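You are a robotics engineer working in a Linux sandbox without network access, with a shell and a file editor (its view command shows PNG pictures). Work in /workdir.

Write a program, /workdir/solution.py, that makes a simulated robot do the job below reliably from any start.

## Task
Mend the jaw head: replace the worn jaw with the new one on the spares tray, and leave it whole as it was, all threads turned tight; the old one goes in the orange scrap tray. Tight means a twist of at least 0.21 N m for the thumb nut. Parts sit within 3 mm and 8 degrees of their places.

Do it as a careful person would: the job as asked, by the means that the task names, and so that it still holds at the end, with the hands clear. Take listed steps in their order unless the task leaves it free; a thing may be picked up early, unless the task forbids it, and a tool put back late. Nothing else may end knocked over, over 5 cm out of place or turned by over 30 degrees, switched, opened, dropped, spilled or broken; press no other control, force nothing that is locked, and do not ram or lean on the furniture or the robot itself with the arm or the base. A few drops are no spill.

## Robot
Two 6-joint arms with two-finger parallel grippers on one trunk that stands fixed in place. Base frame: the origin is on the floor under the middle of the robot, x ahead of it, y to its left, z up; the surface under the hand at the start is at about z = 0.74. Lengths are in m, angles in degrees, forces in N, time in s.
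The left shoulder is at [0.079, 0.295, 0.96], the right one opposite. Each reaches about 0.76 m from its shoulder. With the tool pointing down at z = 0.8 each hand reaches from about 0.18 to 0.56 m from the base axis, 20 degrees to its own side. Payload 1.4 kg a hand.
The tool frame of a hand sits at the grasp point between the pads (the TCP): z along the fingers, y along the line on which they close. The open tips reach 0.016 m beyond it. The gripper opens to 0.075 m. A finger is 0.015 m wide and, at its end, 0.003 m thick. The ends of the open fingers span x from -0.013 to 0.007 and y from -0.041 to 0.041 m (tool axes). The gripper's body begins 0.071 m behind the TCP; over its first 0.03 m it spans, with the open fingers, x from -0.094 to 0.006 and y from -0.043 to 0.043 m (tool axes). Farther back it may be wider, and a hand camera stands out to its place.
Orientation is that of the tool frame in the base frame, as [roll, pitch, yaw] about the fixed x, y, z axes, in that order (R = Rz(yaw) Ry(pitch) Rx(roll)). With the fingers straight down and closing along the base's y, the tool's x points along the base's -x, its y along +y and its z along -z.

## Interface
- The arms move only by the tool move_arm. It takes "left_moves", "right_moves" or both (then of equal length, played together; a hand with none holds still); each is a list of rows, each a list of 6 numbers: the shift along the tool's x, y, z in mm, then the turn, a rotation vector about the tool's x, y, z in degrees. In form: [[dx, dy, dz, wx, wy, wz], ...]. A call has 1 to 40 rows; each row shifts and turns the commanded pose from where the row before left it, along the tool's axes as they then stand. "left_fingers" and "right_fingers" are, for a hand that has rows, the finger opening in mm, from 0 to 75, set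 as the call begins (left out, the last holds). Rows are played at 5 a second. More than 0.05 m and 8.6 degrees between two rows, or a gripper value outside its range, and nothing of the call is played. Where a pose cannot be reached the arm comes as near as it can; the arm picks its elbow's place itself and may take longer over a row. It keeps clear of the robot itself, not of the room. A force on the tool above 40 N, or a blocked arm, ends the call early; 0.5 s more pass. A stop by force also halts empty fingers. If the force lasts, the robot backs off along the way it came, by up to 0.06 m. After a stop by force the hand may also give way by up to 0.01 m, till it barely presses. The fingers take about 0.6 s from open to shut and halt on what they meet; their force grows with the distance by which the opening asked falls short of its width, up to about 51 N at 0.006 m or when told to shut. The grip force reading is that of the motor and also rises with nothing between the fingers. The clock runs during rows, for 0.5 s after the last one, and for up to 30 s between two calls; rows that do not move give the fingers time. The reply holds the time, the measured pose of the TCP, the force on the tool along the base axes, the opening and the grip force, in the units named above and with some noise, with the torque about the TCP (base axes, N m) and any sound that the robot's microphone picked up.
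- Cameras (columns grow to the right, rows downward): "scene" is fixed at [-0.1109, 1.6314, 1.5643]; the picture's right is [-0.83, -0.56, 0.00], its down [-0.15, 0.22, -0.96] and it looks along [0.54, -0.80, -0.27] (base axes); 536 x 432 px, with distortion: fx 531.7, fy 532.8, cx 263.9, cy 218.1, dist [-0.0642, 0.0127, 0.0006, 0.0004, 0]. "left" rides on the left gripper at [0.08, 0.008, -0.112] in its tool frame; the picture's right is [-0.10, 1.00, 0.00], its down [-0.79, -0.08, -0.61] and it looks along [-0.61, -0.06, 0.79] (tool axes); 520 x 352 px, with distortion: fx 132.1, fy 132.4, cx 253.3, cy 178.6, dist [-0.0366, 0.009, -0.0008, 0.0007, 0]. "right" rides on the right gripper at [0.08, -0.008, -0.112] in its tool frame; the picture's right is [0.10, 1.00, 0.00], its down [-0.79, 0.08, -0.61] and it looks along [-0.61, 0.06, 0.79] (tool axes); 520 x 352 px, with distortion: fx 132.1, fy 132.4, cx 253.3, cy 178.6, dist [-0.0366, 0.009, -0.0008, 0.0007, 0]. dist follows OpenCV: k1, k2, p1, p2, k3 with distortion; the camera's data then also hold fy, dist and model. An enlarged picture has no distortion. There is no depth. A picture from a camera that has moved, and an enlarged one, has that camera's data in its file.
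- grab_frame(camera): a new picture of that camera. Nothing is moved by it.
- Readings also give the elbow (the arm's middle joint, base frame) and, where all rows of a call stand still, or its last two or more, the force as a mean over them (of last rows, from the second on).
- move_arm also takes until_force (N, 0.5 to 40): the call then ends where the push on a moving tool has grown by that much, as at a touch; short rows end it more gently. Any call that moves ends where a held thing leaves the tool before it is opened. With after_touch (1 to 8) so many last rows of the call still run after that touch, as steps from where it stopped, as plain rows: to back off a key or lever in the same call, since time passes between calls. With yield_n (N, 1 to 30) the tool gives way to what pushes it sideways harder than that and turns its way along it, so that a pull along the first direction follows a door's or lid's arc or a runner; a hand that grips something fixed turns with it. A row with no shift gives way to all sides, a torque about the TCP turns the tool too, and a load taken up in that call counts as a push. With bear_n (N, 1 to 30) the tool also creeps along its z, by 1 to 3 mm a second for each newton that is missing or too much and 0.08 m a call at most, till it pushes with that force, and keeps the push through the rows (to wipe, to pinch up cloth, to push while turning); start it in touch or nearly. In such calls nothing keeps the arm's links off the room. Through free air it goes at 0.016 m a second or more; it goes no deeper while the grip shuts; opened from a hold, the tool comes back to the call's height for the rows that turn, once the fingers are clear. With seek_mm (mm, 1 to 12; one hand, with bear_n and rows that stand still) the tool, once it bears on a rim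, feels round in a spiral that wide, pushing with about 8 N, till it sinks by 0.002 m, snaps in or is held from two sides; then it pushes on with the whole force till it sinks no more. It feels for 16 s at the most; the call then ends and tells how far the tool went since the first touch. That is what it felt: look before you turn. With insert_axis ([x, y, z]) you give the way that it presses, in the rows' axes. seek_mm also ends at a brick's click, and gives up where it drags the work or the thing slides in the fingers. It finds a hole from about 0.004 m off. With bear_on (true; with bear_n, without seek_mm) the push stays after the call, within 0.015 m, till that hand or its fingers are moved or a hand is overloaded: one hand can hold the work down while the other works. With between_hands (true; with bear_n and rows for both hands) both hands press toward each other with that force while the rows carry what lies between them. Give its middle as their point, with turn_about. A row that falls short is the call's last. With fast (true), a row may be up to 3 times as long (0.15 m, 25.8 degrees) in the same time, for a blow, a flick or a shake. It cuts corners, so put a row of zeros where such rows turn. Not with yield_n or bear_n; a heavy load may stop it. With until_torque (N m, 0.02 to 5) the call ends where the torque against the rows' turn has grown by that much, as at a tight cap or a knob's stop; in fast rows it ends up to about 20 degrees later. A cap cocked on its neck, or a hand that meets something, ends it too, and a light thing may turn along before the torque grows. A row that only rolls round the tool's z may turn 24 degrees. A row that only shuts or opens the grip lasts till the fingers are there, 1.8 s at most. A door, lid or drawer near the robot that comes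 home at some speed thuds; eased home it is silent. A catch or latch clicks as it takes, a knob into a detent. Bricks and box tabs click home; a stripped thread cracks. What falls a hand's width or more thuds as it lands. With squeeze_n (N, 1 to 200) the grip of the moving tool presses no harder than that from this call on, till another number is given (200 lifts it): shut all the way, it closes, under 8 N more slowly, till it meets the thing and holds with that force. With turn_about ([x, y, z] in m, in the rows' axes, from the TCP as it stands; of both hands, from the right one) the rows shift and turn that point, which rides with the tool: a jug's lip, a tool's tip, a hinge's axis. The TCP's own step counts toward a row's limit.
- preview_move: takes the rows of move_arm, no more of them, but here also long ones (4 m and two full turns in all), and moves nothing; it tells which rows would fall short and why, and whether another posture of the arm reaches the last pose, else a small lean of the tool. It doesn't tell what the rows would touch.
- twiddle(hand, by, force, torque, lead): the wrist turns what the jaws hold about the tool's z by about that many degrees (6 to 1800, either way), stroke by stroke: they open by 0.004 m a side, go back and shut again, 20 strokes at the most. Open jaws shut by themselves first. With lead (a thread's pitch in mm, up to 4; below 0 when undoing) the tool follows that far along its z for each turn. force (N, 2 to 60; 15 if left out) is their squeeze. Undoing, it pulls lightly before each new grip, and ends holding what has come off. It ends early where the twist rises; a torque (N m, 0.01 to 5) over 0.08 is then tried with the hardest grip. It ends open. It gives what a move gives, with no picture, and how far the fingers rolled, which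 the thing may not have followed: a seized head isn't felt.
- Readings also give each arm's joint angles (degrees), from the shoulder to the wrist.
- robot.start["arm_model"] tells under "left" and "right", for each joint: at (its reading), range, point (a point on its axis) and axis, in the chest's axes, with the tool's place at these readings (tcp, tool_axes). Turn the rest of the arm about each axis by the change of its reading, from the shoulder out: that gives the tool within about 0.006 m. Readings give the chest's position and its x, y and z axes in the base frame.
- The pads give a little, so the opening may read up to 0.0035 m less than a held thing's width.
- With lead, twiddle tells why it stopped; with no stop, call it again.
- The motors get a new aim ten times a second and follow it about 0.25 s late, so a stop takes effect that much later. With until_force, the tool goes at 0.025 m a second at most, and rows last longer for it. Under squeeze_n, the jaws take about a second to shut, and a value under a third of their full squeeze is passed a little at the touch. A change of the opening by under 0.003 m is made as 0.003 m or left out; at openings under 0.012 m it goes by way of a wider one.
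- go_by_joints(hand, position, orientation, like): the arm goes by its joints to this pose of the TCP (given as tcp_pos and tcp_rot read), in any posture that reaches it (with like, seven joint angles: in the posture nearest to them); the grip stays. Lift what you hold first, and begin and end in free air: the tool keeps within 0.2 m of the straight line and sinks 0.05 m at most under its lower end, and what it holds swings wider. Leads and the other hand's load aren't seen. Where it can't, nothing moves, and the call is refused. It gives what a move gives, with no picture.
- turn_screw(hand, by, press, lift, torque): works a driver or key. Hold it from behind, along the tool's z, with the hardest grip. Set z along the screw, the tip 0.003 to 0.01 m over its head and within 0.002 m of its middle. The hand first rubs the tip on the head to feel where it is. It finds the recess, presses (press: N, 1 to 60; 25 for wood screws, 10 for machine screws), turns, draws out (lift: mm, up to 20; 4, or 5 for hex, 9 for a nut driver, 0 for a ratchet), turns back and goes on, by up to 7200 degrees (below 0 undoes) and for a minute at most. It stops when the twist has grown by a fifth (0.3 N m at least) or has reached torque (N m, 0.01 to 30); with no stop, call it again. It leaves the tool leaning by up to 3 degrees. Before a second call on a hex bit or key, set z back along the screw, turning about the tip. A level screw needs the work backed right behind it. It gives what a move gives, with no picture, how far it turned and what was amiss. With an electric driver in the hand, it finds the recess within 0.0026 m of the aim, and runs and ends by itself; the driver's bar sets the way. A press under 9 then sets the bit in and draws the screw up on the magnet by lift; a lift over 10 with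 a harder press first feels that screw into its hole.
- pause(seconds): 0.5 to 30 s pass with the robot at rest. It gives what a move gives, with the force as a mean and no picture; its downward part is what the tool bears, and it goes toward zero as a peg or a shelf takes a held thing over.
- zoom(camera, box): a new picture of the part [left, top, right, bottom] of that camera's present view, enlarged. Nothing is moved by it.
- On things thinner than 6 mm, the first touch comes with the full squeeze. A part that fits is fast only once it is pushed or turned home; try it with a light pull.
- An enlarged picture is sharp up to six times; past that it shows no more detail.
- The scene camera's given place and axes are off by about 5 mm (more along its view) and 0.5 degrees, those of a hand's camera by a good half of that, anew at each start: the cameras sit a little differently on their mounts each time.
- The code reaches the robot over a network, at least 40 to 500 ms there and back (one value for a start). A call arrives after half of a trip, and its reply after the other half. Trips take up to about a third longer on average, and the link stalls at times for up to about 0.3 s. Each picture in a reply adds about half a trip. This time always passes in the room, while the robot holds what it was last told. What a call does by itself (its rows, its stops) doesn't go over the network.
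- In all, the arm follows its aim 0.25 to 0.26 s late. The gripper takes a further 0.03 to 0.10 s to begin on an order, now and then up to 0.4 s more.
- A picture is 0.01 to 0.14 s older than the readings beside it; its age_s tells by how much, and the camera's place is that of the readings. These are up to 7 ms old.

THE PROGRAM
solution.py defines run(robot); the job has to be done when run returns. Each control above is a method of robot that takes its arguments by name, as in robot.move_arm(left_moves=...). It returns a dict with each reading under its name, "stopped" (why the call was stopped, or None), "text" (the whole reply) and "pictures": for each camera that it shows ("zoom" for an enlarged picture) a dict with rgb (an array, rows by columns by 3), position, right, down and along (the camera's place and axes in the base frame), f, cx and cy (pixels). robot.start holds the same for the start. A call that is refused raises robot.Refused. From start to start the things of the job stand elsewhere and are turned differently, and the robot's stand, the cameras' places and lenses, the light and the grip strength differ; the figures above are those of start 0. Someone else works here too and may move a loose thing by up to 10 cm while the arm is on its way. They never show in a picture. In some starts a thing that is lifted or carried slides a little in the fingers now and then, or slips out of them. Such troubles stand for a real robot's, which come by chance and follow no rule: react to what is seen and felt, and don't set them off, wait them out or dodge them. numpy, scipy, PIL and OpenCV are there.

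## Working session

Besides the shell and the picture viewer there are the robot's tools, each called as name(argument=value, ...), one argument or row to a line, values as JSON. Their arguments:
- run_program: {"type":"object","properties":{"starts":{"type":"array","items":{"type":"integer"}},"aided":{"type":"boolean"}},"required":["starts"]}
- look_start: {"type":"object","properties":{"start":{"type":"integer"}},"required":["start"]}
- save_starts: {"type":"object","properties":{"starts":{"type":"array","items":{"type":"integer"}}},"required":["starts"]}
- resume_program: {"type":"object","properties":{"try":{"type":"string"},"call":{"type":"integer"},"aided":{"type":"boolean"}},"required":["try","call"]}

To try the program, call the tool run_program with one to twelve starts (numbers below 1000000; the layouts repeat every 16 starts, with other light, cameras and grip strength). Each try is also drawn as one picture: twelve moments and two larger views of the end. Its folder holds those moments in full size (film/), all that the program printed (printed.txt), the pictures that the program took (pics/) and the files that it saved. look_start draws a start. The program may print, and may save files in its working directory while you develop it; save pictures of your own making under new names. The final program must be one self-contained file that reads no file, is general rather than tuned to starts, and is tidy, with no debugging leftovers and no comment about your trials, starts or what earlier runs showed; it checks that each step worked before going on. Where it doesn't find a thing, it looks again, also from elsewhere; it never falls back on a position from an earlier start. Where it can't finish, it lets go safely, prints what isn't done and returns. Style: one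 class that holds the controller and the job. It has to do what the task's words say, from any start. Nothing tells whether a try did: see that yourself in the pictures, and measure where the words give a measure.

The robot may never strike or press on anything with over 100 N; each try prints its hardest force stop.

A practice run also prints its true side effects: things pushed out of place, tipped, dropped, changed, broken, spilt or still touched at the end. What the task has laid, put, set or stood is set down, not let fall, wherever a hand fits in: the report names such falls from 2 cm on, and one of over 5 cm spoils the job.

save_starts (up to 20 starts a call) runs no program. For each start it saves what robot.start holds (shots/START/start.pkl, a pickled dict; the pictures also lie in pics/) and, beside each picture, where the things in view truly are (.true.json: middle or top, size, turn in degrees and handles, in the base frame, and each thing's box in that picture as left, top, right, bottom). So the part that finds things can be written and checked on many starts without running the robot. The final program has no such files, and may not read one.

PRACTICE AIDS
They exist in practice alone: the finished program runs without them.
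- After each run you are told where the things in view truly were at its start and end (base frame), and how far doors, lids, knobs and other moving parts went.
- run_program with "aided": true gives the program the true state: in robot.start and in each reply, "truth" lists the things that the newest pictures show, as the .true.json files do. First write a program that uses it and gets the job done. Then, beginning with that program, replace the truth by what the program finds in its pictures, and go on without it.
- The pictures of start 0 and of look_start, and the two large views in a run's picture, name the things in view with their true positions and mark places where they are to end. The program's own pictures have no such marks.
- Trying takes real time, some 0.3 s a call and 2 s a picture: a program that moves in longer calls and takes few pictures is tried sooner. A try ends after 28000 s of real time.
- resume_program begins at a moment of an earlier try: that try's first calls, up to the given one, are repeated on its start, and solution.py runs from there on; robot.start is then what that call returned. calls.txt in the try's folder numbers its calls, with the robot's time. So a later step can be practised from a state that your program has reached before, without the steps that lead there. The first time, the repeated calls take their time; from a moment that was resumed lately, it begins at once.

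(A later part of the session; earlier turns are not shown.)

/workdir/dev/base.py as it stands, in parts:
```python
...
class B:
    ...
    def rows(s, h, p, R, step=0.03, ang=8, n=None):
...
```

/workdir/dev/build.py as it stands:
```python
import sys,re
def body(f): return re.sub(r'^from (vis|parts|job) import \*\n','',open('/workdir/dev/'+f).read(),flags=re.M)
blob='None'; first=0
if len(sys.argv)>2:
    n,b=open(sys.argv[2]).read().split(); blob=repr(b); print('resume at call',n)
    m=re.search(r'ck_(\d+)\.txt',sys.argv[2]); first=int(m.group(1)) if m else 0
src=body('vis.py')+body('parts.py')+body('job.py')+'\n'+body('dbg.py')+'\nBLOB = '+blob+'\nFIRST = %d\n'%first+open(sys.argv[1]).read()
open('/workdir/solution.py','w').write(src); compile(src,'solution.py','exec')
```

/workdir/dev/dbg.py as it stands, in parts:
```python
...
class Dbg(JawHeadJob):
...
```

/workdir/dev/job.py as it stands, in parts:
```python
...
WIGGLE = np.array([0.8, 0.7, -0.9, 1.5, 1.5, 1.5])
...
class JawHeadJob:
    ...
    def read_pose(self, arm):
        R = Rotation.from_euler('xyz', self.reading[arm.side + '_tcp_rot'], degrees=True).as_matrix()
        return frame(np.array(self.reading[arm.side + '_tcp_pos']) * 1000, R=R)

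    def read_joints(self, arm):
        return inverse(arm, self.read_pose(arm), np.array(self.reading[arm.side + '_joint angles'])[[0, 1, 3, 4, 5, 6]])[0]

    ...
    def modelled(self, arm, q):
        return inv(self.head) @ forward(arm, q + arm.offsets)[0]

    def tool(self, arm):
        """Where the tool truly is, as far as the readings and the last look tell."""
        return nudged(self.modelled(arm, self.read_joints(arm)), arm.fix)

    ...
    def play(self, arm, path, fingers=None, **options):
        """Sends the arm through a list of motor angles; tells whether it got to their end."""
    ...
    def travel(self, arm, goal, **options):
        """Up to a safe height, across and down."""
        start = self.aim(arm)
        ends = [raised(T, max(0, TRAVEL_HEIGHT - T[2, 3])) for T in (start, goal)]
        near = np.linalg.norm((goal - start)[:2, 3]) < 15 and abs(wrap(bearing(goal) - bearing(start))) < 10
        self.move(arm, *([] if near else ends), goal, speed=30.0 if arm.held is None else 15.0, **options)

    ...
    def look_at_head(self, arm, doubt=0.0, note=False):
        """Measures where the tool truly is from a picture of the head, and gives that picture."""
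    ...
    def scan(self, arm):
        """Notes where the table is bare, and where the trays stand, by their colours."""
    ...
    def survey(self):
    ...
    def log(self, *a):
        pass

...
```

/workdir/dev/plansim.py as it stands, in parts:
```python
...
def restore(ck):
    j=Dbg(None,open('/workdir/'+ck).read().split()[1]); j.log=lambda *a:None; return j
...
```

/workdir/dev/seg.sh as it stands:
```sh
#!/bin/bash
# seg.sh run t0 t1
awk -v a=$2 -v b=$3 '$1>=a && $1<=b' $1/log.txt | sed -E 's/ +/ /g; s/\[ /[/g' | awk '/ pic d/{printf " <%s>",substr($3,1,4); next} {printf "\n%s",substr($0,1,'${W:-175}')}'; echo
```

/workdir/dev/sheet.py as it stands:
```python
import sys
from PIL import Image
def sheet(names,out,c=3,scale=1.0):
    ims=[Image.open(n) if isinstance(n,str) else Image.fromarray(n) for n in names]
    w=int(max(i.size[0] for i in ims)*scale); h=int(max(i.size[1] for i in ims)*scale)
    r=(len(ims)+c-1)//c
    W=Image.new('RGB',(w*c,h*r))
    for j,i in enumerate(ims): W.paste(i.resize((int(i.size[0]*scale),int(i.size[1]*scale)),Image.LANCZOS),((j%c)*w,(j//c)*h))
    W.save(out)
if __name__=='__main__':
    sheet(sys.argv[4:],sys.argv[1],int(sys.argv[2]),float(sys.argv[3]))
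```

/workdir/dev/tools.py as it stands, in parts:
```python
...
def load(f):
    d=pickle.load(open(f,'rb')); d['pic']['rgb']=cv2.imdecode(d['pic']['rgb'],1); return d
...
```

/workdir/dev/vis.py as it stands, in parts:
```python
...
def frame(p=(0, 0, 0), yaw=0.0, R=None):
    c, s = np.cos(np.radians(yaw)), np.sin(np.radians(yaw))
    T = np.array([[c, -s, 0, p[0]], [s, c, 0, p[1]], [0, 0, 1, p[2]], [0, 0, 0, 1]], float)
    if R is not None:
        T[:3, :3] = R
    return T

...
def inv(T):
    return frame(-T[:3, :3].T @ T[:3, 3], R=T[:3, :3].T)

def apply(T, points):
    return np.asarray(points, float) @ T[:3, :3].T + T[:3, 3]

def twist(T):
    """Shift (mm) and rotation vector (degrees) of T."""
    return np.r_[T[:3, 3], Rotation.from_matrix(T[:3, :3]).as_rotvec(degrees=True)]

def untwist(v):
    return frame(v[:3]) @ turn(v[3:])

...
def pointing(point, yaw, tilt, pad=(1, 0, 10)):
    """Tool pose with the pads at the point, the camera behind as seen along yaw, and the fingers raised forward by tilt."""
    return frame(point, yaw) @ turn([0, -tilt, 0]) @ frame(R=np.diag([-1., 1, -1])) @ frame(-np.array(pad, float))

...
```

```bash
cd /workdir && W=170 dev/seg.sh runs/014_start5 1085 1330 | grep -v "^[0-9.]* head" | cut -c1-170 | awk '/line up/{next} {print}' | head -70
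```

```text
1090.4 measure thumb nut 1 0.79 57 [1.19 0.28 -0.54 0.46 0.02 8. ] at [2.35 -68.4 102.93 0.63 0.78 28.74] <d121>
1095.7 measure thumb nut 1 0.91 54 [1.34 -0.15 -0.69 -0.33 -1.62 8. ] at [0.52 -69.12 85.45 -0.2 -2.04 28.65] <d123>
1101.0 measure thumb nut 1 0.91 56 [-1.8 0.49 1.07 -0.18 1.33 -0. ] at [-1.5 -70.3 91.12 -0.52 1.32 20.46] <d125>
1106.0 measure thumb nut 1 0.87 55 [-0.26 0.07 0.14 0.17 0.33 0. ] at [-0.41 -69.97 89.52 0.18 0.27 20.79] <d127>
1112.0 pressed tool [0.99 -72.82 104.97] lag [4.43 -2.51 15.6 -0.46 -1.95 0.16] F [-0.9, 0.8, 2.7] T [0.04, 0.04, 0.0] gap 28.9 56.8
1112.0 measure thumb nut 1 0.79 57 [-0.12 -0.02 0.09 -0.54 0.42 0. ] at [5.19 -72.9 86.89 -1.49 -1.6 20.83] <d129>
1117.6 measure thumb nut 1 0.81 57 [-0.16 0.06 0.07 0.45 0.08 0. ] at [1.22 -70.98 89.43 0.05 -0.18 20.82] <d131>
1122.6 measure thumb nut 1 0.86 58 [0.25 -0.01 -0.12 -0.07 -0.03 0. ] at [-0.46 -69.43 86.78 -0.01 0.01 20.76] <d133>
1127.8 measure thumb nut 1 0.86 56 [-0.54 0.11 0.28 -0.29 0.14 0. ] at [0.16 -69.77 89.66 -0.26 -0.02 20.67] <d135>
1133.8 pressed tool [0.98 -73.13 105.15] lag [3.97 -2.69 16.13 -0.46 -1.57 -0.03] F [-1.2, -0.5, 3.2] T [-0.02, 0.03, -0.01] gap 28.9 56.2
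1133.8 measure thumb nut 1 0.91 57 [0.31 -0.14 -0.16 -0.11 0. 0. ] at [4.49 -73.5 86.76 -0.9 -1.49 20.64] <d137>
1139.2 measure thumb nut 1 0.93 56 [-0.08 0.01 0.02 0.34 -0.15 0. ] at [0.98 -70.1 92.76 0.3 -0.39 20.71] <d139>
1144.2 measure thumb nut 1 0.88 58 [0.4 -0.02 -0.16 0.06 0.14 0. ] at [-1.02 -69.82 87.34 0.1 0.57 20.76] <d141>
1149.2 measure thumb nut 1 0.9 58 [0.03 -0.09 -0.02 -0.05 0.04 0. ] at [0.84 -71.06 90.25 -0.39 -0.29 20.74] <d143>
1154.2 measure thumb nut 1 0.89 57 [-0.12 0.02 0.06 -0.02 0.05 0. ] at [-0.02 -70.95 90.83 -0.19 -0.07 20.72] <d145>
1160.5 pressed tool [0.3 -72.46 104.3 ] lag [3.92 -2.08 15.03 -0.66 -1.35 -0.34] F [-1.8, 1.0, 3.5] T [-0.01, 0.03, -0.01] gap 28.9 57.0
1160.5 measure thumb nut 1 0.86 58 [-0.28 0.05 0.12 -0.22 0.17 0. ] at [4.44 -71.81 86.87 -1.2 -1.17 20.44] <d147>
1165.9 measure thumb nut 1 0.9 58 [0.31 -0.1 -0.14 0.02 -0.04 0. ] at [0.91 -69.35 86.57 -0.02 -0.1 20.75] <d149>
1170.9 measure thumb nut 1 0.9 58 [0.02 0.07 -0. 0.35 -0.01 0. ] at [-0.61 -69.85 87.38 0.42 0.22 20.7 ] <d151>
1176.7 pressed tool [0.22 -73.34 104.88] lag [3.93 -2.95 15.6 -0.6 -1.58 -0.04] F [-1.0, 0.8, 2.4] T [-0.03, 0.0, 0.01] gap 28.9 56.7
1176.7 measure thumb nut 1 0.81 57 [-0.44 0.16 0.24 -0.18 0.32 0. ] at [4.14 -72.86 86.96 -1.22 -1.24 20.66] <d153>
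1182.1 measure thumb nut 1 0.86 57 [0.38 -0.13 -0.18 0.57 -0.14 0. ] at [1.15 -71.21 90.49 0.41 -0.04 20.72] <d155>
1187.2 measure thumb nut 1 0.86 57 [-0.06 0.06 0.04 0.09 0.17 0. ] at [-1.96 -68.55 85.38 0.35 0.51 20.72] <d157>
1192.2 measure thumb nut 1 0.82 57 [0. -0.05 0.01 -0.17 0.01 0. ] at [0.11 -71.73 90.37 -0.3 -0.33 20.68] <d159>
1197.3 measure thumb nut 1 0.86 58 [-0.05 -0.01 0.02 -0.13 0.04 0. ] at [0.72 -71.07 89.87 -0.4 -0.33 20.9 ] <d161>
1202.3 measure thumb nut 1 0.86 57 [0.02 0.01 -0.01 0.09 -0.02 0. ] at [1.3 -70.44 89.99 -0.16 -0.23 20.61] <d163>
1207.3 measure thumb nut 1 0.82 57 [0.01 -0.01 -0. 0.01 0.01 0. ] at [0.52 -70.12 90.27 0.07 0.01 20.83] <d165>
1213.5 pressed tool [-0.84 -73.21 104.87] lag [2.88 -2.86 15.72 -0.65 -1.54 -0.27] F [0.9, -0.2, 2.1] T [0.05, 0.03, -0.05] gap 28.9 56.7
1213.5 measure thumb nut 1 0.81 58 [-0.43 0.13 0.19 -0.16 0.2 0. ] at [3.91 -71.92 86.89 -1.15 -1.29 20.61] <d167>
1218.9 measure thumb nut 1 0.86 57 [0.44 -0.17 -0.19 -0.07 -0.2 0. ] at [-0.93 -71.73 89.18 -0.2 0.1 20.38] <d169>
1223.9 measure thumb nut 1 0.84 57 [-0.06 0.03 0.02 0.06 0.02 0. ] at [0.3 -71.67 88.48 -0.14 0.08 20.67] <d171>
1228.9 measure thumb nut 1 0.82 57 [0.02 -0.01 -0.02 -0.03 0.01 0. ] at [-1.28 -70.19 88.35 -0.02 0.11 20.66] <d173>
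1233.9 measure thumb nut 1 0.86 57 [-0.06 0.06 0.02 0.19 0.02 0. ] at [-0.31 -68.77 89.35 0.41 0.17 20.74] <d175>
1239.0 measure thumb nut 1 0.86 58 [-0.05 -0. 0.03 -0.21 0.01 0. ] at [-0.25 -70.79 88.07 -0.23 0.03 20.71] <d177>
1245.0 pressed tool [1.42 -72.8 104.35] lag [4.99 -2.4 15.26 -0.5 -1.82 0.36] F [-0.6, 0.4, 3.1] T [0.02, 0.03, 0.03] gap 28.9 56.9
1245.0 measure thumb nut 1 0.79 58 [0.09 0. -0.03 0.1 0.11 0. ] at [5.6 -73.43 86.89 -0.87 -1.66 20.97] <d179>
1245.0 TROUBLE the thumb nut 1 does not catch the thread
1259.5 measure thumb nut 1 0.88 57 [0.2 0.06 0.06 0.43 -1.17 0. ] at [-149.54 -47.34 25.35 0.54 -1.17 20.82] <d180>
1263.3 down tool [-151.54 -46.57 18.91] lag [2.09 -1.38 8.34 -0.26 -0.65 -0.1 ] F [-2.0, 0.0, 6.2] T [0.06, -0.04, 0.05] gap 28.9 56.9
1271.3 measure thumb nut 1 0.83 72 [-0.65 -0.41 0.08 -0.15 -0.05 0.03] at [-148.06 -46.93 0.76 -0.14 -0.08 20.89] <d181>
1271.3 plan thumb nut 1 left -60.0 25.0 [0. -70. 80.5 0. 0. 27.73] True
1278.5 measure thumb nut 1 0.89 72 [0.84 0.69 0.23 -0.07 -0.09 0.02] at [-147.52 -45.99 1. -0.19 -0.18 20.92] <d182>
1284.0 measure thumb nut 1 0.83 78 [0.06 1.2 -0.31 -0.12 -0.04 -0.02] at [-147.9 -44.85 0.68 -0.3 -0.25 20.9 ] <d183>
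1284.0 round tool [-150.02 -42.84 18.64] lag [0.09 0.61 -0.5 -0.02 0.13 0.13] F [-1.0, -0.6, 0.2] T [-0.01, 0.01, 0.04] gap 47.7 0.1
1288.8 lifted tool [-151.79 -42.82 38.87] lag [-0.81 0.73 -2.22 0.08 0.23 0.06] F [0.2, 0.2, -1.0] T [-0.04, 0.0, -0.02] gap 29.2 56.8
1297.5 measure thumb nut 1 0.89 54 [1.23 -0.9 -0.64 0.32 -0.26 0. ] at [2.31 -68.83 98.95 0.48 0.21 27.98] <d185>
1302.7 measure thumb nut 1 0.89 54 [0.66 -0.03 -0.28 -0.01 -0.31 0. ] at [0.86 -69.37 89.9 0.03 -0.53 27.68] <d187>
1307.7 measure thumb nut 1 0.89 54 [0.29 -0.06 -0.2 -0.12 -0.12 0. ] at [-0.43 -70.87 87.89 -0.28 -0.05 27.69] <d189>
1312.7 measure thumb nut 1 0.92 53 [-0.04 0. 0.02 0.06 -0.04 0. ] at [-0.12 -69.65 90.83 0.1 -0.1 27.84] <d191>
1318.9 pressed tool [-5.48 -72.16 99.79] lag [-0.95 0.16 10.03 0. -0.38 -0.41] F [-1.5, 1.2, 2.3] T [0.09, -0.06, 0.0] gap 29.2 56.7
1318.9 measure thumb nut 1 0.96 53 [-0.25 0.09 0.17 0.17 -0.3 0. ] at [-0.67 -69.51 81.13 0.09 -0.71 27.25] <d193>
1323.4 first turn tool [-0.94 -63.64 100. ] lag [-0.51 1.73 8.37 0.19 -0.55 0.62] F [0.0, -0.3, 0.5] T [0.08, -0.02, 0.03] gap 29.2 56.9
1325.4 pulled tool [-0.86 -63.94 102.25] lag [-0.48 2.85 -31.29 2.07 1.09 -0.39] F [4.1, -2.1, -8.4] T [0.14, -0.34, 0.02] gap 29.2 57.2
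```

```bash
cd /workdir && cat > /tmp/t.py <<'E'
import sys,glob; sys.path.insert(0,'/workdir/dev')
from tools import *
d=load(glob.glob('/workdir/runs/014_start5/d127*.pkl')[0]); print(d['truth'])
E
python3 /tmp/t.py | head -c 2500; echo; python3 dev/sheet.py /tmp/s.png 3 1 runs/014_start5/d{121,125,127,129,191,193}*.jpg
```

```text
[{'name': 'jaw', 'centre': [0.546, 0.109, 0.781], 'size': [0.034, 0.02, 0.043], 'yaw': -45.0, 'tilt': 0, 'foot_top_z': [0.76, 0.803]}, {'name': 'jaw', 'centre': [0.547, 0.151, 0.781], 'size': [0.034, 0.02, 0.043], 'yaw': 45.0, 'tilt': 0, 'foot_top_z': [0.76, 0.803]}, {'name': 'jaw', 'centre': [0.504, 0.151, 0.781], 'size': [0.034, 0.02, 0.043], 'yaw': 135.0, 'tilt': 0, 'foot_top_z': [0.76, 0.803]}, {'name': 'jaw', 'centre': [0.504, 0.109, 0.781], 'size': [0.034, 0.02, 0.043], 'yaw': -135.0, 'tilt': 0, 'foot_top_z': [0.76, 0.803]}, {'name': 'cam ring', 'centre': [0.509, 0.13, 0.812], 'size': [0.107, 0.142, 0.032], 'yaw': -90.0, 'tilt': 0, 'foot_top_z': [0.796, 0.828]}, {'name': 'funnel bridge', 'centre': [0.526, 0.129, 0.82], 'size': [0.172, 0.042, 0.03], 'yaw': -90.0, 'tilt': 0, 'foot_top_z': [0.805, 0.835]}, {'name': 'thumb nut', 'centre': [0.526, 0.309, 0.747], 'size': [0.031, 0.031, 0.014], 'yaw': -88.0, 'tilt': 0, 'foot_top_z': [0.74, 0.754]}, {'name': 'thumb nut', 'centre': [0.527, 0.059, 0.835], 'size': [0.031, 0.031, 0.014], 'yaw': -8.0, 'tilt': 1, 'foot_top_z': [0.828, 0.842]}, {'name': 'worn jaw', 'centre': [0.523, -0.258, 0.761], 'size': [0.034, 0.02, 0.043], 'yaw': 133.0, 'tilt': 0, 'foot_top_z': [0.74, 0.783]}, {'name': 'orange scrap tray', 'top': [0.64, -0.17, 0.744], 'size': [0.142, 0.112], 'yaw': -90.0}, {'name': 'spares tray', 'centre': [0.487, -0.086, 0.748], 'size': [0.13, 0.11, 0.016], 'yaw': -75.0, 'tilt': 0, 'foot_top_z':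 [0.74, 0.756]}, {'name': 'leaflet', 'centre': [0.756, 0.184, 0.873], 'size': [0.42, 0.193, 0.265], 'yaw': -71.0, 'tilt': 0, 'foot_top_z': [0.74, 1.005]}, {'name': 'scrap tray', 'centre': [0.64, -0.17, 0.755], 'size': [0.15, 0.12, 0.03], 'yaw': -90.0, 'tilt': 0, 'foot_top_z': [0.74, 0.77]}]
```

View /tmp/s.png

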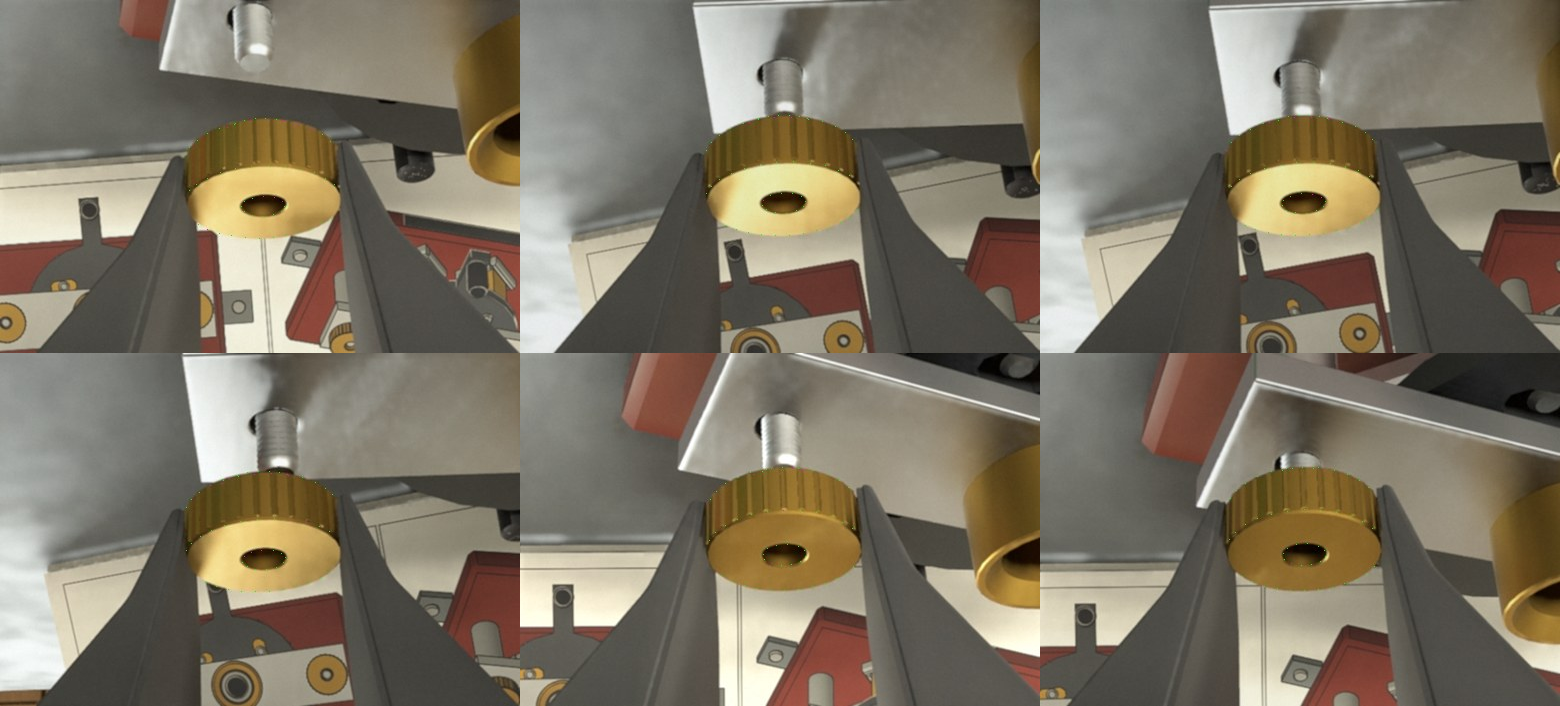

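```bash
cd /workdir && cat > dev/bias.py <<'E'
import sys,glob,re; sys.path.insert(0,'/workdir/dev')
from tools import *
MID=dict(nut=(0,0,7),bridge=(0,0,15),ring=(-17.15,0,16),jaw=(0,0,21.5))
def head_of(truth):
    t=[x for x in truth if x['name']=='orange scrap tray'] 
    return t and frame(np.array([*t[0]['top'][:2],.74])*1000,t[0]['yaw']+90)@frame([-115,300,0])
def cases(run):
    L=open(run+'/log.txt').read().split('\n'); H=None
    for f in sorted(glob.glob(run+'/d*scan.pkl')):
        h=head_of(pickle.load(open(f,'rb'))['truth'])
        if h is not None and len(h): H=h; break
    for k,l in enumerate(L):
        if 'line up [' in l:
            name=L[k-1].split()[-1]; d=load(run+'/'+name+'.pkl')
            kind=next(x for x in ('nut','bridge','ring','jaw') if x in name)
            cam=min(d['cams'].values(),key=lambda c:np.linalg.norm(c[:3,3]))
            est=apply(cam@d['T'],MID[kind]); c=[apply(inv(H),np.array(x['centre'])*1000) for x in d['truth'] if kind in x['name']]
            if c: yield name,kind,d,cam,est,min(c,key=lambda p:np.linalg.norm(p-est))
if __name__=='__main__':
  for run in sys.argv[1:]:
    G={}
    for name,kind,d,cam,est,true in cases(run):
        ray=est-cam[:3,3]; ray/=np.linalg.norm(ray); G.setdefault(name[5:],[]).append(np.r_[est-true,(est-true)@ray])
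    for k,v in G.items(): v=np.array(v); print(run[-7:],k.ljust(14),len(v),'mean',v.mean(0).round(1),'sd',v.std(0).round(1))
E
python3 dev/bias.py runs/014_start*
```

```text
_start0 new_jaw        5 mean [-1.   0.8 12.3 -7.8] sd [0.3 0.3 0.5 0.5]
_start0 cam_ring       1 mean [-0.2  0.4 10.8 -6.2] sd [0. 0. 0. 0.]
_start0 funnel_bridge  5 mean [ -1.5   0.6  23.9 -15.7] sd [0.8 0.2 1.  0.4]
_start0 thumb_nut_1    2 mean [-0.8  0.9 -0.7  0.6] sd [0.2 0.5 0.2 0.2]
_start0 thumb_nut_2    1 mean [-0.2  0.9  0.4  0.3] sd [0. 0. 0. 0.]
_start1 new_jaw        4 mean [-0.5  0.2  1.  -0.8] sd [0.9 0.9 0.5 1.2]
_start1 cam_ring       7 mean [ 0.4  0.1  0.4 -0.1] sd [0.2 0.2 0.3 0.2]
_start1 funnel_bridge  11 mean [-0.3  0.8 -0.  -0.2] sd [1.  0.3 1.1 1.5]
_start1 thumb_nut_1    9 mean [ 0.1  1.5 -0.3  0.8] sd [0.3 0.4 0.3 0.3]
_start2 new_jaw        9 mean [-0.5  0.4  0.9 -0.7] sd [0.5 0.6 0.6 0.9]
_start2 cam_ring       6 mean [ 0.6 -0.1  0.2  0.3] sd [0.2 0.3 0.3 0.3]
_start2 funnel_bridge  8 mean [-0.4  0.   0.  -0.3] sd [0.3 0.3 0.2 0.4]
_start2 thumb_nut_1    5 mean [ 0.3  1.  -0.1  0.6] sd [0.3 0.3 0.3 0.2]
_start2 thumb_nut_2    3 mean [-1.   1.  -0.6  0.8] sd [0.2 0.2 0.4 0.3]
_start4 new_jaw        4 mean [-0.8  0.1  1.3 -1.3] sd [0.6 0.4 0.4 0.7]
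_start4 cam_ring       3 mean [ 0.3 -0.2  0.5  0. ] sd [0.2 0.1 0.2 0.1]
_start4 funnel_bridge  4 mean [-0.8  0.4 -0.4 -0.4] sd [0.3 0.4 0.2 0.2]
_start4 thumb_nut_1    3 mean [-0.6  0.5  0.2 -0. ] sd [0.  0.2 0.1 0.2]
_start4 thumb_nut_2    3 mean [-0.6  0.8  0.6 -0. ] sd [0.3 0.4 0.3 0.4]
_start5 new_jaw        4 mean [ 0.8  1.2 -0.   1.1] sd [0.3 0.2 0.8 0.7]
_start5 cam_ring       1 mean [ 0.2  0.1  0.9 -0.4] sd [0. 0. 0. 0.]
_start5 funnel_bridge  1 mean [-1.6  0.1 -0.3 -1.1] sd [0. 0. 0. 0.]
_start5 thumb_nut_1    26 mean [-1.9  0.7  1.4 -2.3] sd [0.7 0.3 0.4 0.8]
_start5 thumb_nut_2    7 mean [-0.8  1.7 -0.4  0.9] sd [0.2 0.4 0.1 0.3]
_start7 new_jaw        7 mean [-0.2  0.5  0.9 -0.4] sd [0.7 0.5 0.4 0.9]
_start7 cam_ring       4 mean [ 0.7 -0.4  0.2  0.5] sd [0.2 0.1 0.3 0.2]
_start7 funnel_bridge  8 mean [-0.5  0.1  0.1 -0.5] sd [0.1 0.2 0.3 0.2]
_start7 thumb_nut_1    16 mean [-0.4  0.8 -0.1  0.1] sd [0.4 0.3 0.4 0.4]
_start7 thumb_nut_2    2 mean [-0.1  0.8 -0.4  0.8] sd [0.1 0.1 0.2 0.2]
```

```bash
cd /workdir && cat > dev/x6.py <<'E'
@guarded
def run(robot):
    j=Dbg(robot); j.show=lambda *a:None; j.survey(); arm=j.worker; rng=np.random.default_rng(0)
    alt=lambda n,a,b:[WIGGLE*s*(-1)**k for k,s in enumerate(np.linspace(a,b,n))]
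    P=dict(A=alt(16,1.5,.2),B=alt(32,1.5,.1),C=[w for w in alt(16,1.0,.1) for _ in (0,1)],
           D=[v for w in alt(12,1.2,.1) for v in (w,0*w)],F=alt(16,2.2,.3),
           G=[WIGGLE*s*np.sin(2*np.pi*k/3+np.arange(6)*2.1) for k,s in enumerate(np.linspace(1.5,.1,24))])
    T=pointing([0,-70,125],32,20); j.travel(arm,T,settle=True); q0=arm.q.copy(); out={}
    for rep in range(10):
        for name,p in P.items():
            j.play(arm,[q0+rng.normal(0,.4,6)]*2)
            j.play(arm,[q0]*2+[q0+w for w in p]+[q0]*2)
            e=j.read_joints(arm)-q0; read=j.modelled(arm,j.read_joints(arm))[:3,3]
            if rep<6: j.look_at_head(arm)
            out.setdefault(name,[]).append(np.r_[e,read,j.tool(arm)[:3,3] if rep<6 else [np.nan]*3])
    pickle.dump(out,open('settle.pkl','wb'))
E
python3 dev/build.py dev/x6.py
```

```text
(no output)
```

run_program(
  starts=[1,7],
  aided=true,
)

```text
start 1: the program ran to its end; ended at 502 s after 179 calls; force stops 0; side effects: none; picture: runs/015_start1/film.png
truly, at the start (base frame, m): jaw middle [0.504, 0.151, 0.781], turned 135.0 degrees; jaw middle [0.41, -0.182, 0.765], turned 36.0 degrees; cam ring middle [0.508, 0.13, 0.812], turned -90.0 degrees; funnel bridge middle [0.525, 0.13, 0.82], turned -90.0 degrees; thumb nut middle [0.525, 0.2, 0.82], turned -90.0 degrees; thumb nut middle [0.525, 0.06, 0.82], turned -90.0 degrees; worn jaw middle [0.504, 0.109, 0.781], turned -135.0 degrees; orange scrap tray top [0.64, -0.17, 0.744], turned -90.0 degrees; spares tray middle [0.413, -0.18, 0.748], turned -54.0 degrees
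truly, at the end (base frame, m): jaw middle [0.546, 0.109, 0.781], turned -45.0 degrees; jaw middle [0.504, 0.151, 0.781], turned 135.0 degrees; jaw middle [0.41, -0.182, 0.765], turned 36.0 degrees; cam ring middle [0.508, 0.13, 0.812], turned -90.0 degrees; funnel bridge middle [0.525, 0.13, 0.82], turned -90.0 degrees; thumb nut middle [0.525, 0.2, 0.82], turned -90.0 degrees; thumb nut middle [0.525, 0.06, 0.82], turned -90.0 degrees; worn jaw middle [0.504, 0.109, 0.781], turned -135.0 degrees; orange scrap tray top [0.64, -0.17, 0.744], turned -90.0 degrees; leaflet middle [0.731, 0.171, 0.873], turned -83.0 degrees; scrap tray middle [0.64, -0.17, 0.755], turned -90.0 degrees; spares tray middle [0.413, -0.18, 0.748], turned -54.0 degrees

start 7: the program ran to its end; ended at 482 s after 179 calls; force stops 0; side effects: none; picture: runs/015_start7/film.png
truly, at the start (base frame, m): jaw middle [0.504, 0.201, 0.781], turned 135.0 degrees; jaw middle [0.462, -0.107, 0.765], turned 16.0 degrees; cam ring middle [0.508, 0.18, 0.812], turned -90.0 degrees; funnel bridge middle [0.525, 0.18, 0.82], turned -90.0 degrees; thumb nut middle [0.525, 0.25, 0.82], turned -90.0 degrees; thumb nut middle [0.525, 0.11, 0.82], turned -90.0 degrees; worn jaw middle [0.504, 0.159, 0.781], turned -135.0 degrees; orange scrap tray top [0.64, -0.12, 0.744], turned -90.0 degrees; spares tray middle [0.465, -0.106, 0.748], turned -74.0 degrees
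truly, at the end (base frame, m): jaw middle [0.546, 0.159, 0.781], turned -45.0 degrees; jaw middle [0.504, 0.201, 0.781], turned 135.0 degrees; jaw middle [0.462, -0.107, 0.765], turned 16.0 degrees; cam ring middle [0.508, 0.18, 0.812], turned -90.0 degrees; funnel bridge middle [0.525, 0.18, 0.82], turned -90.0 degrees; thumb nut middle [0.525, 0.25, 0.82], turned -90.0 degrees; thumb nut middle [0.525, 0.11, 0.82], turned -90.0 degrees; worn jaw middle [0.504, 0.159, 0.781], turned -135.0 degrees; orange scrap tray top [0.64, -0.12, 0.744], turned -90.0 degrees; spares tray middle [0.465, -0.106, 0.748], turned -74.0 degrees; scrap tray middle [0.64, -0.12, 0.755], turned -90.0 degrees; leaflet middle [0.789, 0.242, 0.873], turned -94.0 degrees
```

```bash
cd /workdir && cat > dev/settle_stats.py <<'E'
import pickle,sys,numpy as np
np.set_printoptions(precision=2,suppress=True,linewidth=200)
for r in sys.argv[1:]:
    o=pickle.load(open(r+'/settle.pkl','rb')); print(r)
    for k,v in o.items():
        v=np.array(v); print(k,'q mean',v[:,:6].mean(0),'q sd',v[:,:6].std(0),'read sd',v[:,6:9].std(0),'true sd',np.nanstd(v[:,9:],axis=0),'play sd',np.nanstd(v[:,9:]-v[:,6:9],axis=0))
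E
python3 dev/settle_stats.py runs/015_start*
```

```text
runs/015_start1
A q mean [-0.16 -1.75  3.23 -1.62  0.03 -0.32] q sd [0.06 0.85 1.61 0.87 0.14 0.15] read sd [1.19 1.4  1.62] true sd [0.82 1.06 1.11] play sd [0.24 0.5  0.18]
B q mean [-0.16 -1.58  3.06 -1.59  0.15 -0.29] q sd [0.09 0.8  1.45 0.81 0.09 0.19] read sd [0.7  1.61 1.84] true sd [0.49 1.36 1.97] play sd [0.14 0.3  0.18]
C q mean [-0.17 -1.67  3.15 -1.61  0.11 -0.26] q sd [0.1  0.78 1.46 0.77 0.14 0.2 ] read sd [0.91 1.62 1.14] true sd [0.7  1.01 1.01] play sd [0.12 0.48 0.15]
D q mean [-0.14 -1.66  3.21 -1.63  0.13 -0.22] q sd [0.1  0.79 1.68 0.91 0.12 0.16] read sd [1.11 1.73 1.26] true sd [0.73 0.94 1.13] play sd [0.1  0.28 0.13]
F q mean [-0.18 -1.76  3.43 -1.84  0.04 -0.39] q sd [0.11 0.77 1.42 0.78 0.09 0.19] read sd [0.79 1.51 1.24] true sd [0.66 1.02 1.17] play sd [0.27 0.42 0.12]
G q mean [-0.2  -1.84  3.45 -1.77  0.11 -0.32] q sd [0.13 0.9  1.78 1.03 0.06 0.26] read sd [0.99 1.96 1.55] true sd [0.65 0.98 1.47] play sd [0.23 0.28 0.15]
runs/015_start7
A q mean [-0.13  0.06 -0.17 -0.18 -0.2  -0.36] q sd [0.08 0.16 0.46 0.38 0.15 0.28] read sd [0.93 0.49 1.49] true sd [0.77 0.75 1.5 ] play sd [0.14 0.53 0.11]
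B q mean [-0.1   0.24 -0.58  0.02 -0.17 -0.38] q sd [0.09 0.15 0.37 0.29 0.18 0.2 ] read sd [0.96 0.64 1.09] true sd [0.76 0.81 1.43] play sd [0.16 0.3  0.17]
C q mean [-0.14  0.16 -0.31 -0.2  -0.08 -0.34] q sd [0.1  0.18 0.46 0.26 0.14 0.24] read sd [1.33 0.44 1.11] true sd [0.94 0.45 1.04] play sd [0.19 0.21 0.05]
D q mean [-0.12  0.2  -0.4  -0.08 -0.14 -0.35] q sd [0.07 0.13 0.37 0.35 0.13 0.24] read sd [0.56 0.55 1.13] true sd [0.69 0.31 1.05] play sd [0.13 0.17 0.15]
F q mean [-0.15  0.08 -0.33 -0.21 -0.21 -0.48] q sd [0.14 0.24 0.41 0.34 0.17 0.21] read sd [1.21 0.63 1.4 ] true sd [0.74 0.6  1.76] play sd [0.27 0.53 0.13]
G q mean [-0.13  0.18 -0.4  -0.15 -0.14 -0.37] q sd [0.07 0.18 0.5  0.36 0.15 0.19] read sd [1.09 0.4  0.98] true sd [0.9  0.42 1.23] play sd [0.13 0.26 0.21]
```

```bash
cd /workdir && python3 - <<'E'
import pickle,sys,numpy as np
np.set_printoptions(precision=2,suppress=True,linewidth=200)
for r in ('runs/015_start1','runs/015_start7'):
    o=pickle.load(open(r+'/settle.pkl','rb')); v=np.stack([np.array(x) for x in o.values()],1).reshape(-1,12)
    for k in range(0,60,3): print(k,v[k,:9])
    print('sd of successive differences/sqrt2',np.diff(v[:,:9],axis=0).std(0)/2**.5)
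E
grep -E "NOTE|TROUBLE" runs/015_start*/log.txt | cut -c1-300 | head
```

```text
0 [ -0.16  -0.47   0.49  -0.3   -0.26  -0.26  -1.59 -71.17 136.77]
3 [ -0.01  -0.52   0.8   -0.35   0.11  -0.06  -2.39 -71.15 135.86]
6 [ -0.06  -0.83   1.64  -0.62   0.04  -0.02  -3.71 -70.07 134.6 ]
9 [ -0.01  -0.63   0.93  -0.44   0.07   0.01  -2.38 -71.25 136.16]
12 [ -0.14  -1.51   2.76  -1.52  -0.01  -0.15  -3.1  -69.68 135.46]
15 [ -0.16  -0.93   1.94  -0.85  -0.1   -0.03  -3.52 -69.58 134.11]
18 [ -0.04  -0.96   2.07  -1.01  -0.02  -0.31  -3.82 -70.27 133.8 ]
21 [ -0.06  -1.37   2.29  -1.14   0.02  -0.25  -3.4  -70.18 136.36]
24 [ -0.23  -1.13   2.28  -1.02   0.    -0.2   -3.43 -68.49 134.3 ]
27 [ -0.09  -1.42   2.56  -1.28   0.31  -0.15  -3.2  -69.08 135.65]
30 [ -0.12  -1.95   3.49  -1.66  -0.04  -0.36  -4.72 -69.   135.89]
33 [ -0.14  -1.79   3.72  -1.88   0.19  -0.14  -4.43 -68.29 133.49]
36 [ -0.23  -2.39   5.04  -2.61  -0.06  -0.51  -5.66 -67.32 132.62]
39 [ -0.24  -1.96   3.97  -2.06   0.01  -0.36  -4.34 -67.81 133.8 ]
42 [ -0.2   -2.32   3.78  -1.85   0.16  -0.43  -4.01 -67.91 137.75]
45 [ -0.13  -2.47   5.21  -2.66   0.21  -0.31  -5.95 -67.41 132.6 ]
48 [ -0.18  -2.87   4.87  -2.58   0.27  -0.47  -4.31 -67.52 137.63]
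51 [ -0.25  -2.92   5.83  -3.14   0.26  -0.42  -5.25 -66.32 133.67]
54 [ -0.21  -3.02   5.9   -3.06   0.16  -0.47  -5.95 -66.63 134.18]
57 [ -0.31  -2.61   4.82  -2.45   0.25  -0.48  -4.44 -66.23 135.56]
sd of successive differences/sqrt2 [0.06 0.25 0.57 0.35 0.09 0.11 0.64 0.59 1.49]
0 [ -0.04   0.03  -0.5    0.28   0.    -0.01  -0.76 -71.53 136.57]
3 [ -0.03   0.2   -0.59   0.3   -0.06  -0.17  -0.86 -71.73 135.57]
6 [ -0.07  -0.08  -0.1    0.06  -0.21  -0.21  -1.55 -71.53 135.66]
9 [ -0.13   0.2   -0.3    0.01  -0.06  -0.16  -0.55 -70.93 134.27]
12 [ -0.01  -0.19   0.16  -0.01  -0.02   0.05  -2.04 -71.33 135.37]
15 [ -0.16   0.01  -0.42   0.08   0.02  -0.07   0.14 -70.73 136.48]
18 [ -0.16   0.08   0.13  -0.4   -0.12  -0.21  -0.55 -70.83 133.36]
21 [ -0.09   0.32  -0.64   0.18   0.03  -0.14  -0.06 -71.23 134.87]
24 [ -0.06   0.13  -0.87   0.35  -0.14  -0.18   0.14 -72.13 137.46]
27 [ -0.13   0.35  -0.4   -0.06  -0.08  -0.26  -0.15 -71.13 133.56]
30 [ -0.1    0.16  -0.1   -0.28  -0.15  -0.36  -0.45 -71.43 133.76]
33 [ -0.13   0.27  -0.66  -0.13  -0.11  -0.47   1.14 -71.63 135.47]
36 [ -0.18   0.28  -0.52  -0.25  -0.23  -0.6    1.04 -71.43 134.76]
39 [  0.01   0.31  -0.71   0.15  -0.17  -0.45  -0.35 -72.53 135.26]
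42 [ -0.24  -0.11   0.21  -0.47  -0.26  -0.63  -0.35 -70.32 134.56]
45 [ -0.15   0.14  -0.41  -0.19  -0.32  -0.38   0.44 -71.83 135.35]
48 [ -0.24  -0.03   0.64  -1.02  -0.42  -0.73  -0.24 -70.83 132.05]
51 [ -0.19   0.25  -0.53  -0.14  -0.29  -0.49   0.64 -71.43 134.96]
54 [ -0.23   0.35  -0.77  -0.07  -0.48  -0.73   1.04 -71.73 135.24]
57 [ -0.22  -0.05   0.64  -1.02  -0.32  -0.91  -0.24 -70.63 132.26]
sd of successive differences/sqrt2 [0.07 0.18 0.43 0.27 0.1  0.11 0.87 0.57 1.13]
```

```bash
cd /workdir && cat > /tmp/t.py <<'E'
import sys; sys.path.insert(0,'/workdir/dev')
from plansim import *
for s in (2,4,5,7):
    for k in (1,4,8,12,15):
        j=restore('runs/014_start%d/ck_%d.txt'%(s,k)); print(s,k,j.worker.sag,j.worker.fix)
E
python3 /tmp/t.py; W=170 dev/seg.sh runs/014_start4 1760 1930 | cut -c1-170 | grep -v "measure\|patch"; W=170 dev/seg.sh runs/014_start4 915 975 | cut -c1-190
```

```text
2 1 [ 0.12  1.55 -0.32  0.01 -0.1   0.2 ] [0. 0. 0. 0. 0. 0.]
2 4 [ -9.14 -14.15  -0.83  -0.02   0.13  -0.29] [ 0.43 -1.    0.59  0.02 -0.07  0.18]
2 8 [ -7.19 -14.02   2.33   0.12  -0.22  -0.11] [ 0.31  0.46 -0.04 -0.06  0.18 -0.09]
2 12 [ 0.47 -0.59 -4.24  0.11  0.21 -0.44] [-0.29 -0.53 -0.41  0.01 -0.21 -0.17]
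2 15 [-4.73 -8.45 -1.41  0.26  0.05  1.36] [-0.03  1.05 -0.71  0.06 -0.23 -0.08]
4 1 [-0.22  0.14 -0.85  0.04  0.01 -0.06] [0. 0. 0. 0. 0. 0.]
4 4 [14.59 11.33  6.05 -0.06 -0.27  0.19] [ 0.41 -0.68 -0.27  0.16 -0.08  0.2 ]
4 8 [15.32 11.19  6.25 -0.05  0.11  0.  ] [ 0.32  0.29 -0.23 -0.26  0.34 -0.09]
4 12 [14.39  9.29  5.64 -0.19  0.39  0.08] [-0.82  0.03 -0.21 -0.16 -0.47 -0.15]
4 15 [ 1.09 -1.64 -1.42 -0.15  0.03  0.67] [ 0.09  0.62 -0.37 -0.01 -0.04  0.02]
5 1 [-0.63  0.15 -0.12  0.07  0.03 -0.06] [0. 0. 0. 0. 0. 0.]
5 4 [-1.3   8.8  -0.87  0.06 -0.19 -0.01] [-0.53 -0.12 -0.03  0.12 -0.15  0.19]
5 8 [-3.09  9.42 -2.45 -0.05 -0.   -0.02] [ 0.41  1.12 -0.08 -0.01  0.09 -0.02]
5 12 [-0.62 10.38 -0.8  -0.03 -0.    0.13] [-2.39  0.3  -1.07  0.05 -0.84 -0.13]
5 15 [ 0.86  1.81  1.71  0.41 -0.07  0.57] [-1.54  2.22 -0.33  0.05 -0.5  -0.28]
7 1 [ 0.06  0.01  0.69  0.04 -0.01 -0.06] [0. 0. 0. 0. 0. 0.]
7 4 [ 5.15  1.89  4.08  0.11  0.09 -0.18] [ 0.31 -0.84 -0.43 -0.23 -0.13  0.17]
7 8 [ 5.81 -0.05  7.45 -0.01 -0.01 -0.12] [ 0.03 -0.26  0.06 -0.    0.22 -0.15]
7 12 [ 4.59  1.5   6.83 -0.    0.09 -0.05] [-0.53  0.72 -0.43  0.09 -0.49  0.18]
7 15 [ 1.84 -0.2  -1.71 -0.06  0.08  1.05] [ 0.04  0.36 -0.5   0.31 -0.26  0.1 ]

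1782.1 round tool [-213.65 -226.82 32.12] lag [0.02 -0.34 -0.26 -0.12 0.04 -0.04] F [-0.3, -0.1, 0.4] T [0.0, 0.0, 0.02] gap 38.6 0.0
1787.3 lifted tool [-214.4 -228.73 47.2 ] lag [0.12 -1.16 -2.46 -0.21 0.07 0. ] F [0.2, -0.3, -2.1] T [-0.01, 0.01, 0.0] gap 19.6 51.0
1794.2 tray share 0.82 716 <d196>
1794.2 TROUBLE the scrap tray is not where it was
1811.3 down tool [35.79 -418.65 29.66] lag [-2.22 0.41 5.05 -0.07 0.13 -0.12] F [-0.7, 0.2, 0.9] T [-0.01, 0.03, -0.03] gap 19.6 50.9
1822.0 plan worn jaw right 180.0 28.0 [87.5 -300. 4. -0. -0. -158.02] True
1835.7 round tool [36.42 -419.13 29.29] lag [-0.22 -0.07 -0.51 -0.09 0.02 0.01] F [0.0, 0.2, -0.8] T [-0.01, 0.01, 0.02] gap 37.5 0.1
1840.9 lifted tool [34.21 -418.92 41.74] lag [-1.21 0.26 -5.03 -0.12 0.41 0.04] F [-0.5, -0.8, -2.8] T [0.03, -0.01, 0.01] gap 19.6 51.0
1845.1 tray share 0.64 703 <d202>
1845.1 TROUBLE the scrap tray is not where it was
1850.6 TROUBLE the right arm does not reach far enough
1851.6 NOTE tool [80.2 -306.61 126.04] lag [6.53 2.4 19.5 1.29 -2.49 -0.1 ] F [0.6, 0.2, -2.3] T [0.02, -0.01, 0.04] gap 19.6 50.7 right hand out of reach, approached as 
1851.6 TROUBLE the right arm was stopped on its way
1869.2 down tool [9.08 -181.13 31.28] lag [-0.02 1.24 7.17 0.1 -0.02 -0.24] F [-1.3, -1.0, 0.9] T [-0.03, 0.03, 0.03] gap 19.6 51.2
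1880.3 plan worn jaw right 180.0 28.0 [86. -300. 4. -0. -0. -157.97] True
1914.5 round tool [5.27 -181.79 25.95] lag [0. 0. -0. -0. -0. 0.] F [1.7, -0.3, -0.5] T [0.01, -0.01, -0.02] gap 37.5 0.0
1919.6 lifted tool [3.14 -184.01 39.28] lag [-0.11 -0.87 -5.15 -0.25 0.32 -0.1 ] F [0.0, 0.8, -2.7] T [-0.01, 0.02, 0.03] gap 19.6 51.2
1924.3 tray share 0.61 716 <d211>
1924.3 TROUBLE the scrap tray is not where it was

 921.6 head left 0.95 693 [-0.44 0.15 0.21 0.07 0.39 0.1 ] <d093>
 921.6 measure jaw 1 0.97 94 [-0.43 0.36 0.89 -0.12 0.14 -0.32] at [20.65 21.17 20.89 -0.17 0.08 44.68] <d094>
 921.6 sits [-0.56 -0.05 0.89 -0.18 0.01 -0.32]
 921.6 head left 0.94 693 [-0.01 -0.03 -0.11 -0.02 0.05 0.01] <d095>
 921.6 measure jaw 2 0.95 94 [0.19 0.2 0.71 0.12 0.11 -0.08] at [-21.49 21.2 20.71 -0.08 0.19 134.92] <d096>
 921.6 sits [-0.27 -0.01 0.71 -0.16 0. -0.08]
 921.6 head left 0.94 694 [0.01 0. -0.03 0.03 -0.01 0.02] <d097>
 921.6 measure jaw 4 0.96 113 [0.32 0.07 0.34 -0.08 -0.4 0.06] at [21.48 -21.39 20.34 -0.24 -0.35 -44.94] <d098>
 921.6 sits [0.27 -0.18 0.34 -0.34 -0.22 0.06]
 921.6 head left 0.95 694 [0.01 0.01 -0.11 0.01 0. -0.02] <d099>
 921.6 measure new jaw 0.96 108 [-0.33 -0.06 0.92 0.21 -0.14 -0.03] at [-21.02 -20.93 20.92 -0.06 -0.31 -135.03] <d100>
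 921.6 sits [0.19 0.28 0.92 -0.25 -0.05 -0.03]
 921.6 CHECKPOINT 10 call 360 real 667
 921.6 STEP 10 put the cam ring back
 921.6 plan cam ring left -80.0 20.0 [0. 0. 56. 0. 0. 0.] True
 932.3 measure cam ring 0.12 285 [2.86 5.35 2.47 0.03 -0.1 -1.96] at [-149.43 191.45 3.12 0.6 -1.13 178.14] <d101>
 932.3 TROUBLE the cam ring is not where it was
 946.1 patch scrap tray [103.5 -294. 0. 0. 0. 90. ] [139.5 118.5] True <d102>
 946.1 rough 0.96 287 [-80.29 236.53 -1.27 -0.94 0.86 -178.23]
 946.1 rough 0.81 289 [-79.87 236.76 -1.73 0.21 -0.21 1.44]
 946.1 rough 0.66 243 [-65.34 84.07 74.82 0.3 -0.52 59.8 ]
 946.1 rough 0.63 219 [-63.53 83.37 72.51 0.03 -0.33 -103.42]
 946.1 rough 0.62 263 [-69.02 80.6 52.38 1.62 1.34 67.93]
 946.1 rough 0.58 266 [-108.23 62.92 57.26 1.37 -0.39 -142.39] <d103>
 946.1 found cam ring 0.95 287 [-80.77 236.6 0.74 -0.4 0.53 -178.23] [(0.95, 287)] <d104>
 946.1 plan cam ring left -80.0 20.0 [0. 0. 56. 0. 0. 0.] True
 960.5 measure cam ring 0.91 286 [-0.12 -0.71 0.7 -0.31 -0.11 0.13] at [-80.67 237.31 1.44 -0.58 1.01 -178.1 ] <d105>
 966.0 measure cam ring 0.94 262 [-0.16 0.49 -0.03 -0.01 0.07 0.01] at [-80.49 236.83 1.41 -0.46 1.02 -178.09] <d106>
 970.9 measure cam ring 0.93 265 [-0.19 -0.1 -0.02 -0.04 -0.02 -0.03] at [-80.3 236.93 1.39 -0.49 1.08 -178.12] <d107>
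 970.9 round tool [0.23 237.3 32.07] lag [0.66 0.37 0.21 -0. -0.1 0.04] F [0.0, 0.0, 0.3] T [0.0, -0.03, 0.0] gap 32.5 0.0
```

```bash
cd /workdir && cat > dev/x7.py <<'E'
@guarded
def run(robot):
    j=Dbg(robot); arm=j.arms[0]
    def go(rows):
        for k in range(0,len(rows),40): j.reading=j.robot.move_arm(left_moves=[[float(x) for x in r] for r in rows[k:k+40]])
    W=[[0,0,0,0,0,0]]+[list(np.array([4,4,4,0,0,0])*s) for s in (1,-2,2,-2,1.5,-1,.75,-.25,0)]
    def pose(): go(W); return j.read_pose(arm)
    def test(name,rows,n):
        A=pose(); go(rows*n); B=pose(); print(name,twist(inv(A)@B))
    test('dy .04 x200',[[0,1.04,0,0,0,0],[0,-1,0,0,0,0]],200)
    test('wz .04 x100',[[0,0,0,0,0,1.04],[0,0,0,0,0,-1]],100)
    test('wz .004 x300',[[0,0,0,0,0,-1.004],[0,0,0,0,0,1]],300)
    r=np.array([6,8,3,2,1,3.]); test('coupled',[r,twist(inv(untwist(r)))],100)
    r=np.array([6,8,3,0,0,0.]); test('plain',[r,-r],60)
    r=np.array([0,0,0,2,1,6.]); test('turns',[r,-r],60)
E
python3 dev/build.py dev/x7.py
```

```text
(no output)
```

run_program(
  starts=[1],
  aided=true,
)

```text
start 1: the program ran to its end; ended at 388 s after 53 calls; force stops 0; side effects: none; picture: runs/016_start1/film.png
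truly, at the start (base frame, m): jaw middle [0.504, 0.151, 0.781], turned 135.0 degrees; jaw middle [0.41, -0.182, 0.765], turned 36.0 degrees; cam ring middle [0.508, 0.13, 0.812], turned -90.0 degrees; funnel bridge middle [0.525, 0.13, 0.82], turned -90.0 degrees; thumb nut middle [0.525, 0.2, 0.82], turned -90.0 degrees; thumb nut middle [0.525, 0.06, 0.82], turned -90.0 degrees; worn jaw middle [0.504, 0.109, 0.781], turned -135.0 degrees; orange scrap tray top [0.64, -0.17, 0.744], turned -90.0 degrees; spares tray middle [0.413, -0.18, 0.748], turned -54.0 degrees
truly, at the end (base frame, m): jaw middle [0.504, 0.151, 0.781], turned 135.0 degrees; jaw middle [0.41, -0.182, 0.765], turned 36.0 degrees; cam ring middle [0.508, 0.13, 0.812], turned -90.0 degrees; funnel bridge middle [0.525, 0.13, 0.82], turned -90.0 degrees; thumb nut middle [0.525, 0.2, 0.82], turned -90.0 degrees; thumb nut middle [0.525, 0.06, 0.82], turned -90.0 degrees; worn jaw middle [0.504, 0.109, 0.781], turned -135.0 degrees; orange scrap tray top [0.64, -0.17, 0.744], turned -90.0 degrees; spares tray middle [0.413, -0.18, 0.748], turned -54.0 degrees
dy .04 x200 [ 0.5 -0.8 -0.6  0.   0.   0. ]
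wz .04 x100 [-0.4  -0.7   0.4   0.   -0.01  4.  ]
wz .004 x300 [-1.08  0.28 -0.   -0.1   0.1   0.  ]
coupled [-2.64 -3.34  2.98  0.4  -0.    0.  ]
plain [-2.01 -0.05 -1.1   0.   -0.1  -0.1 ]
turns [ 0.62  0.16 -0.8   0.2  -0.2   0.1 ]
```

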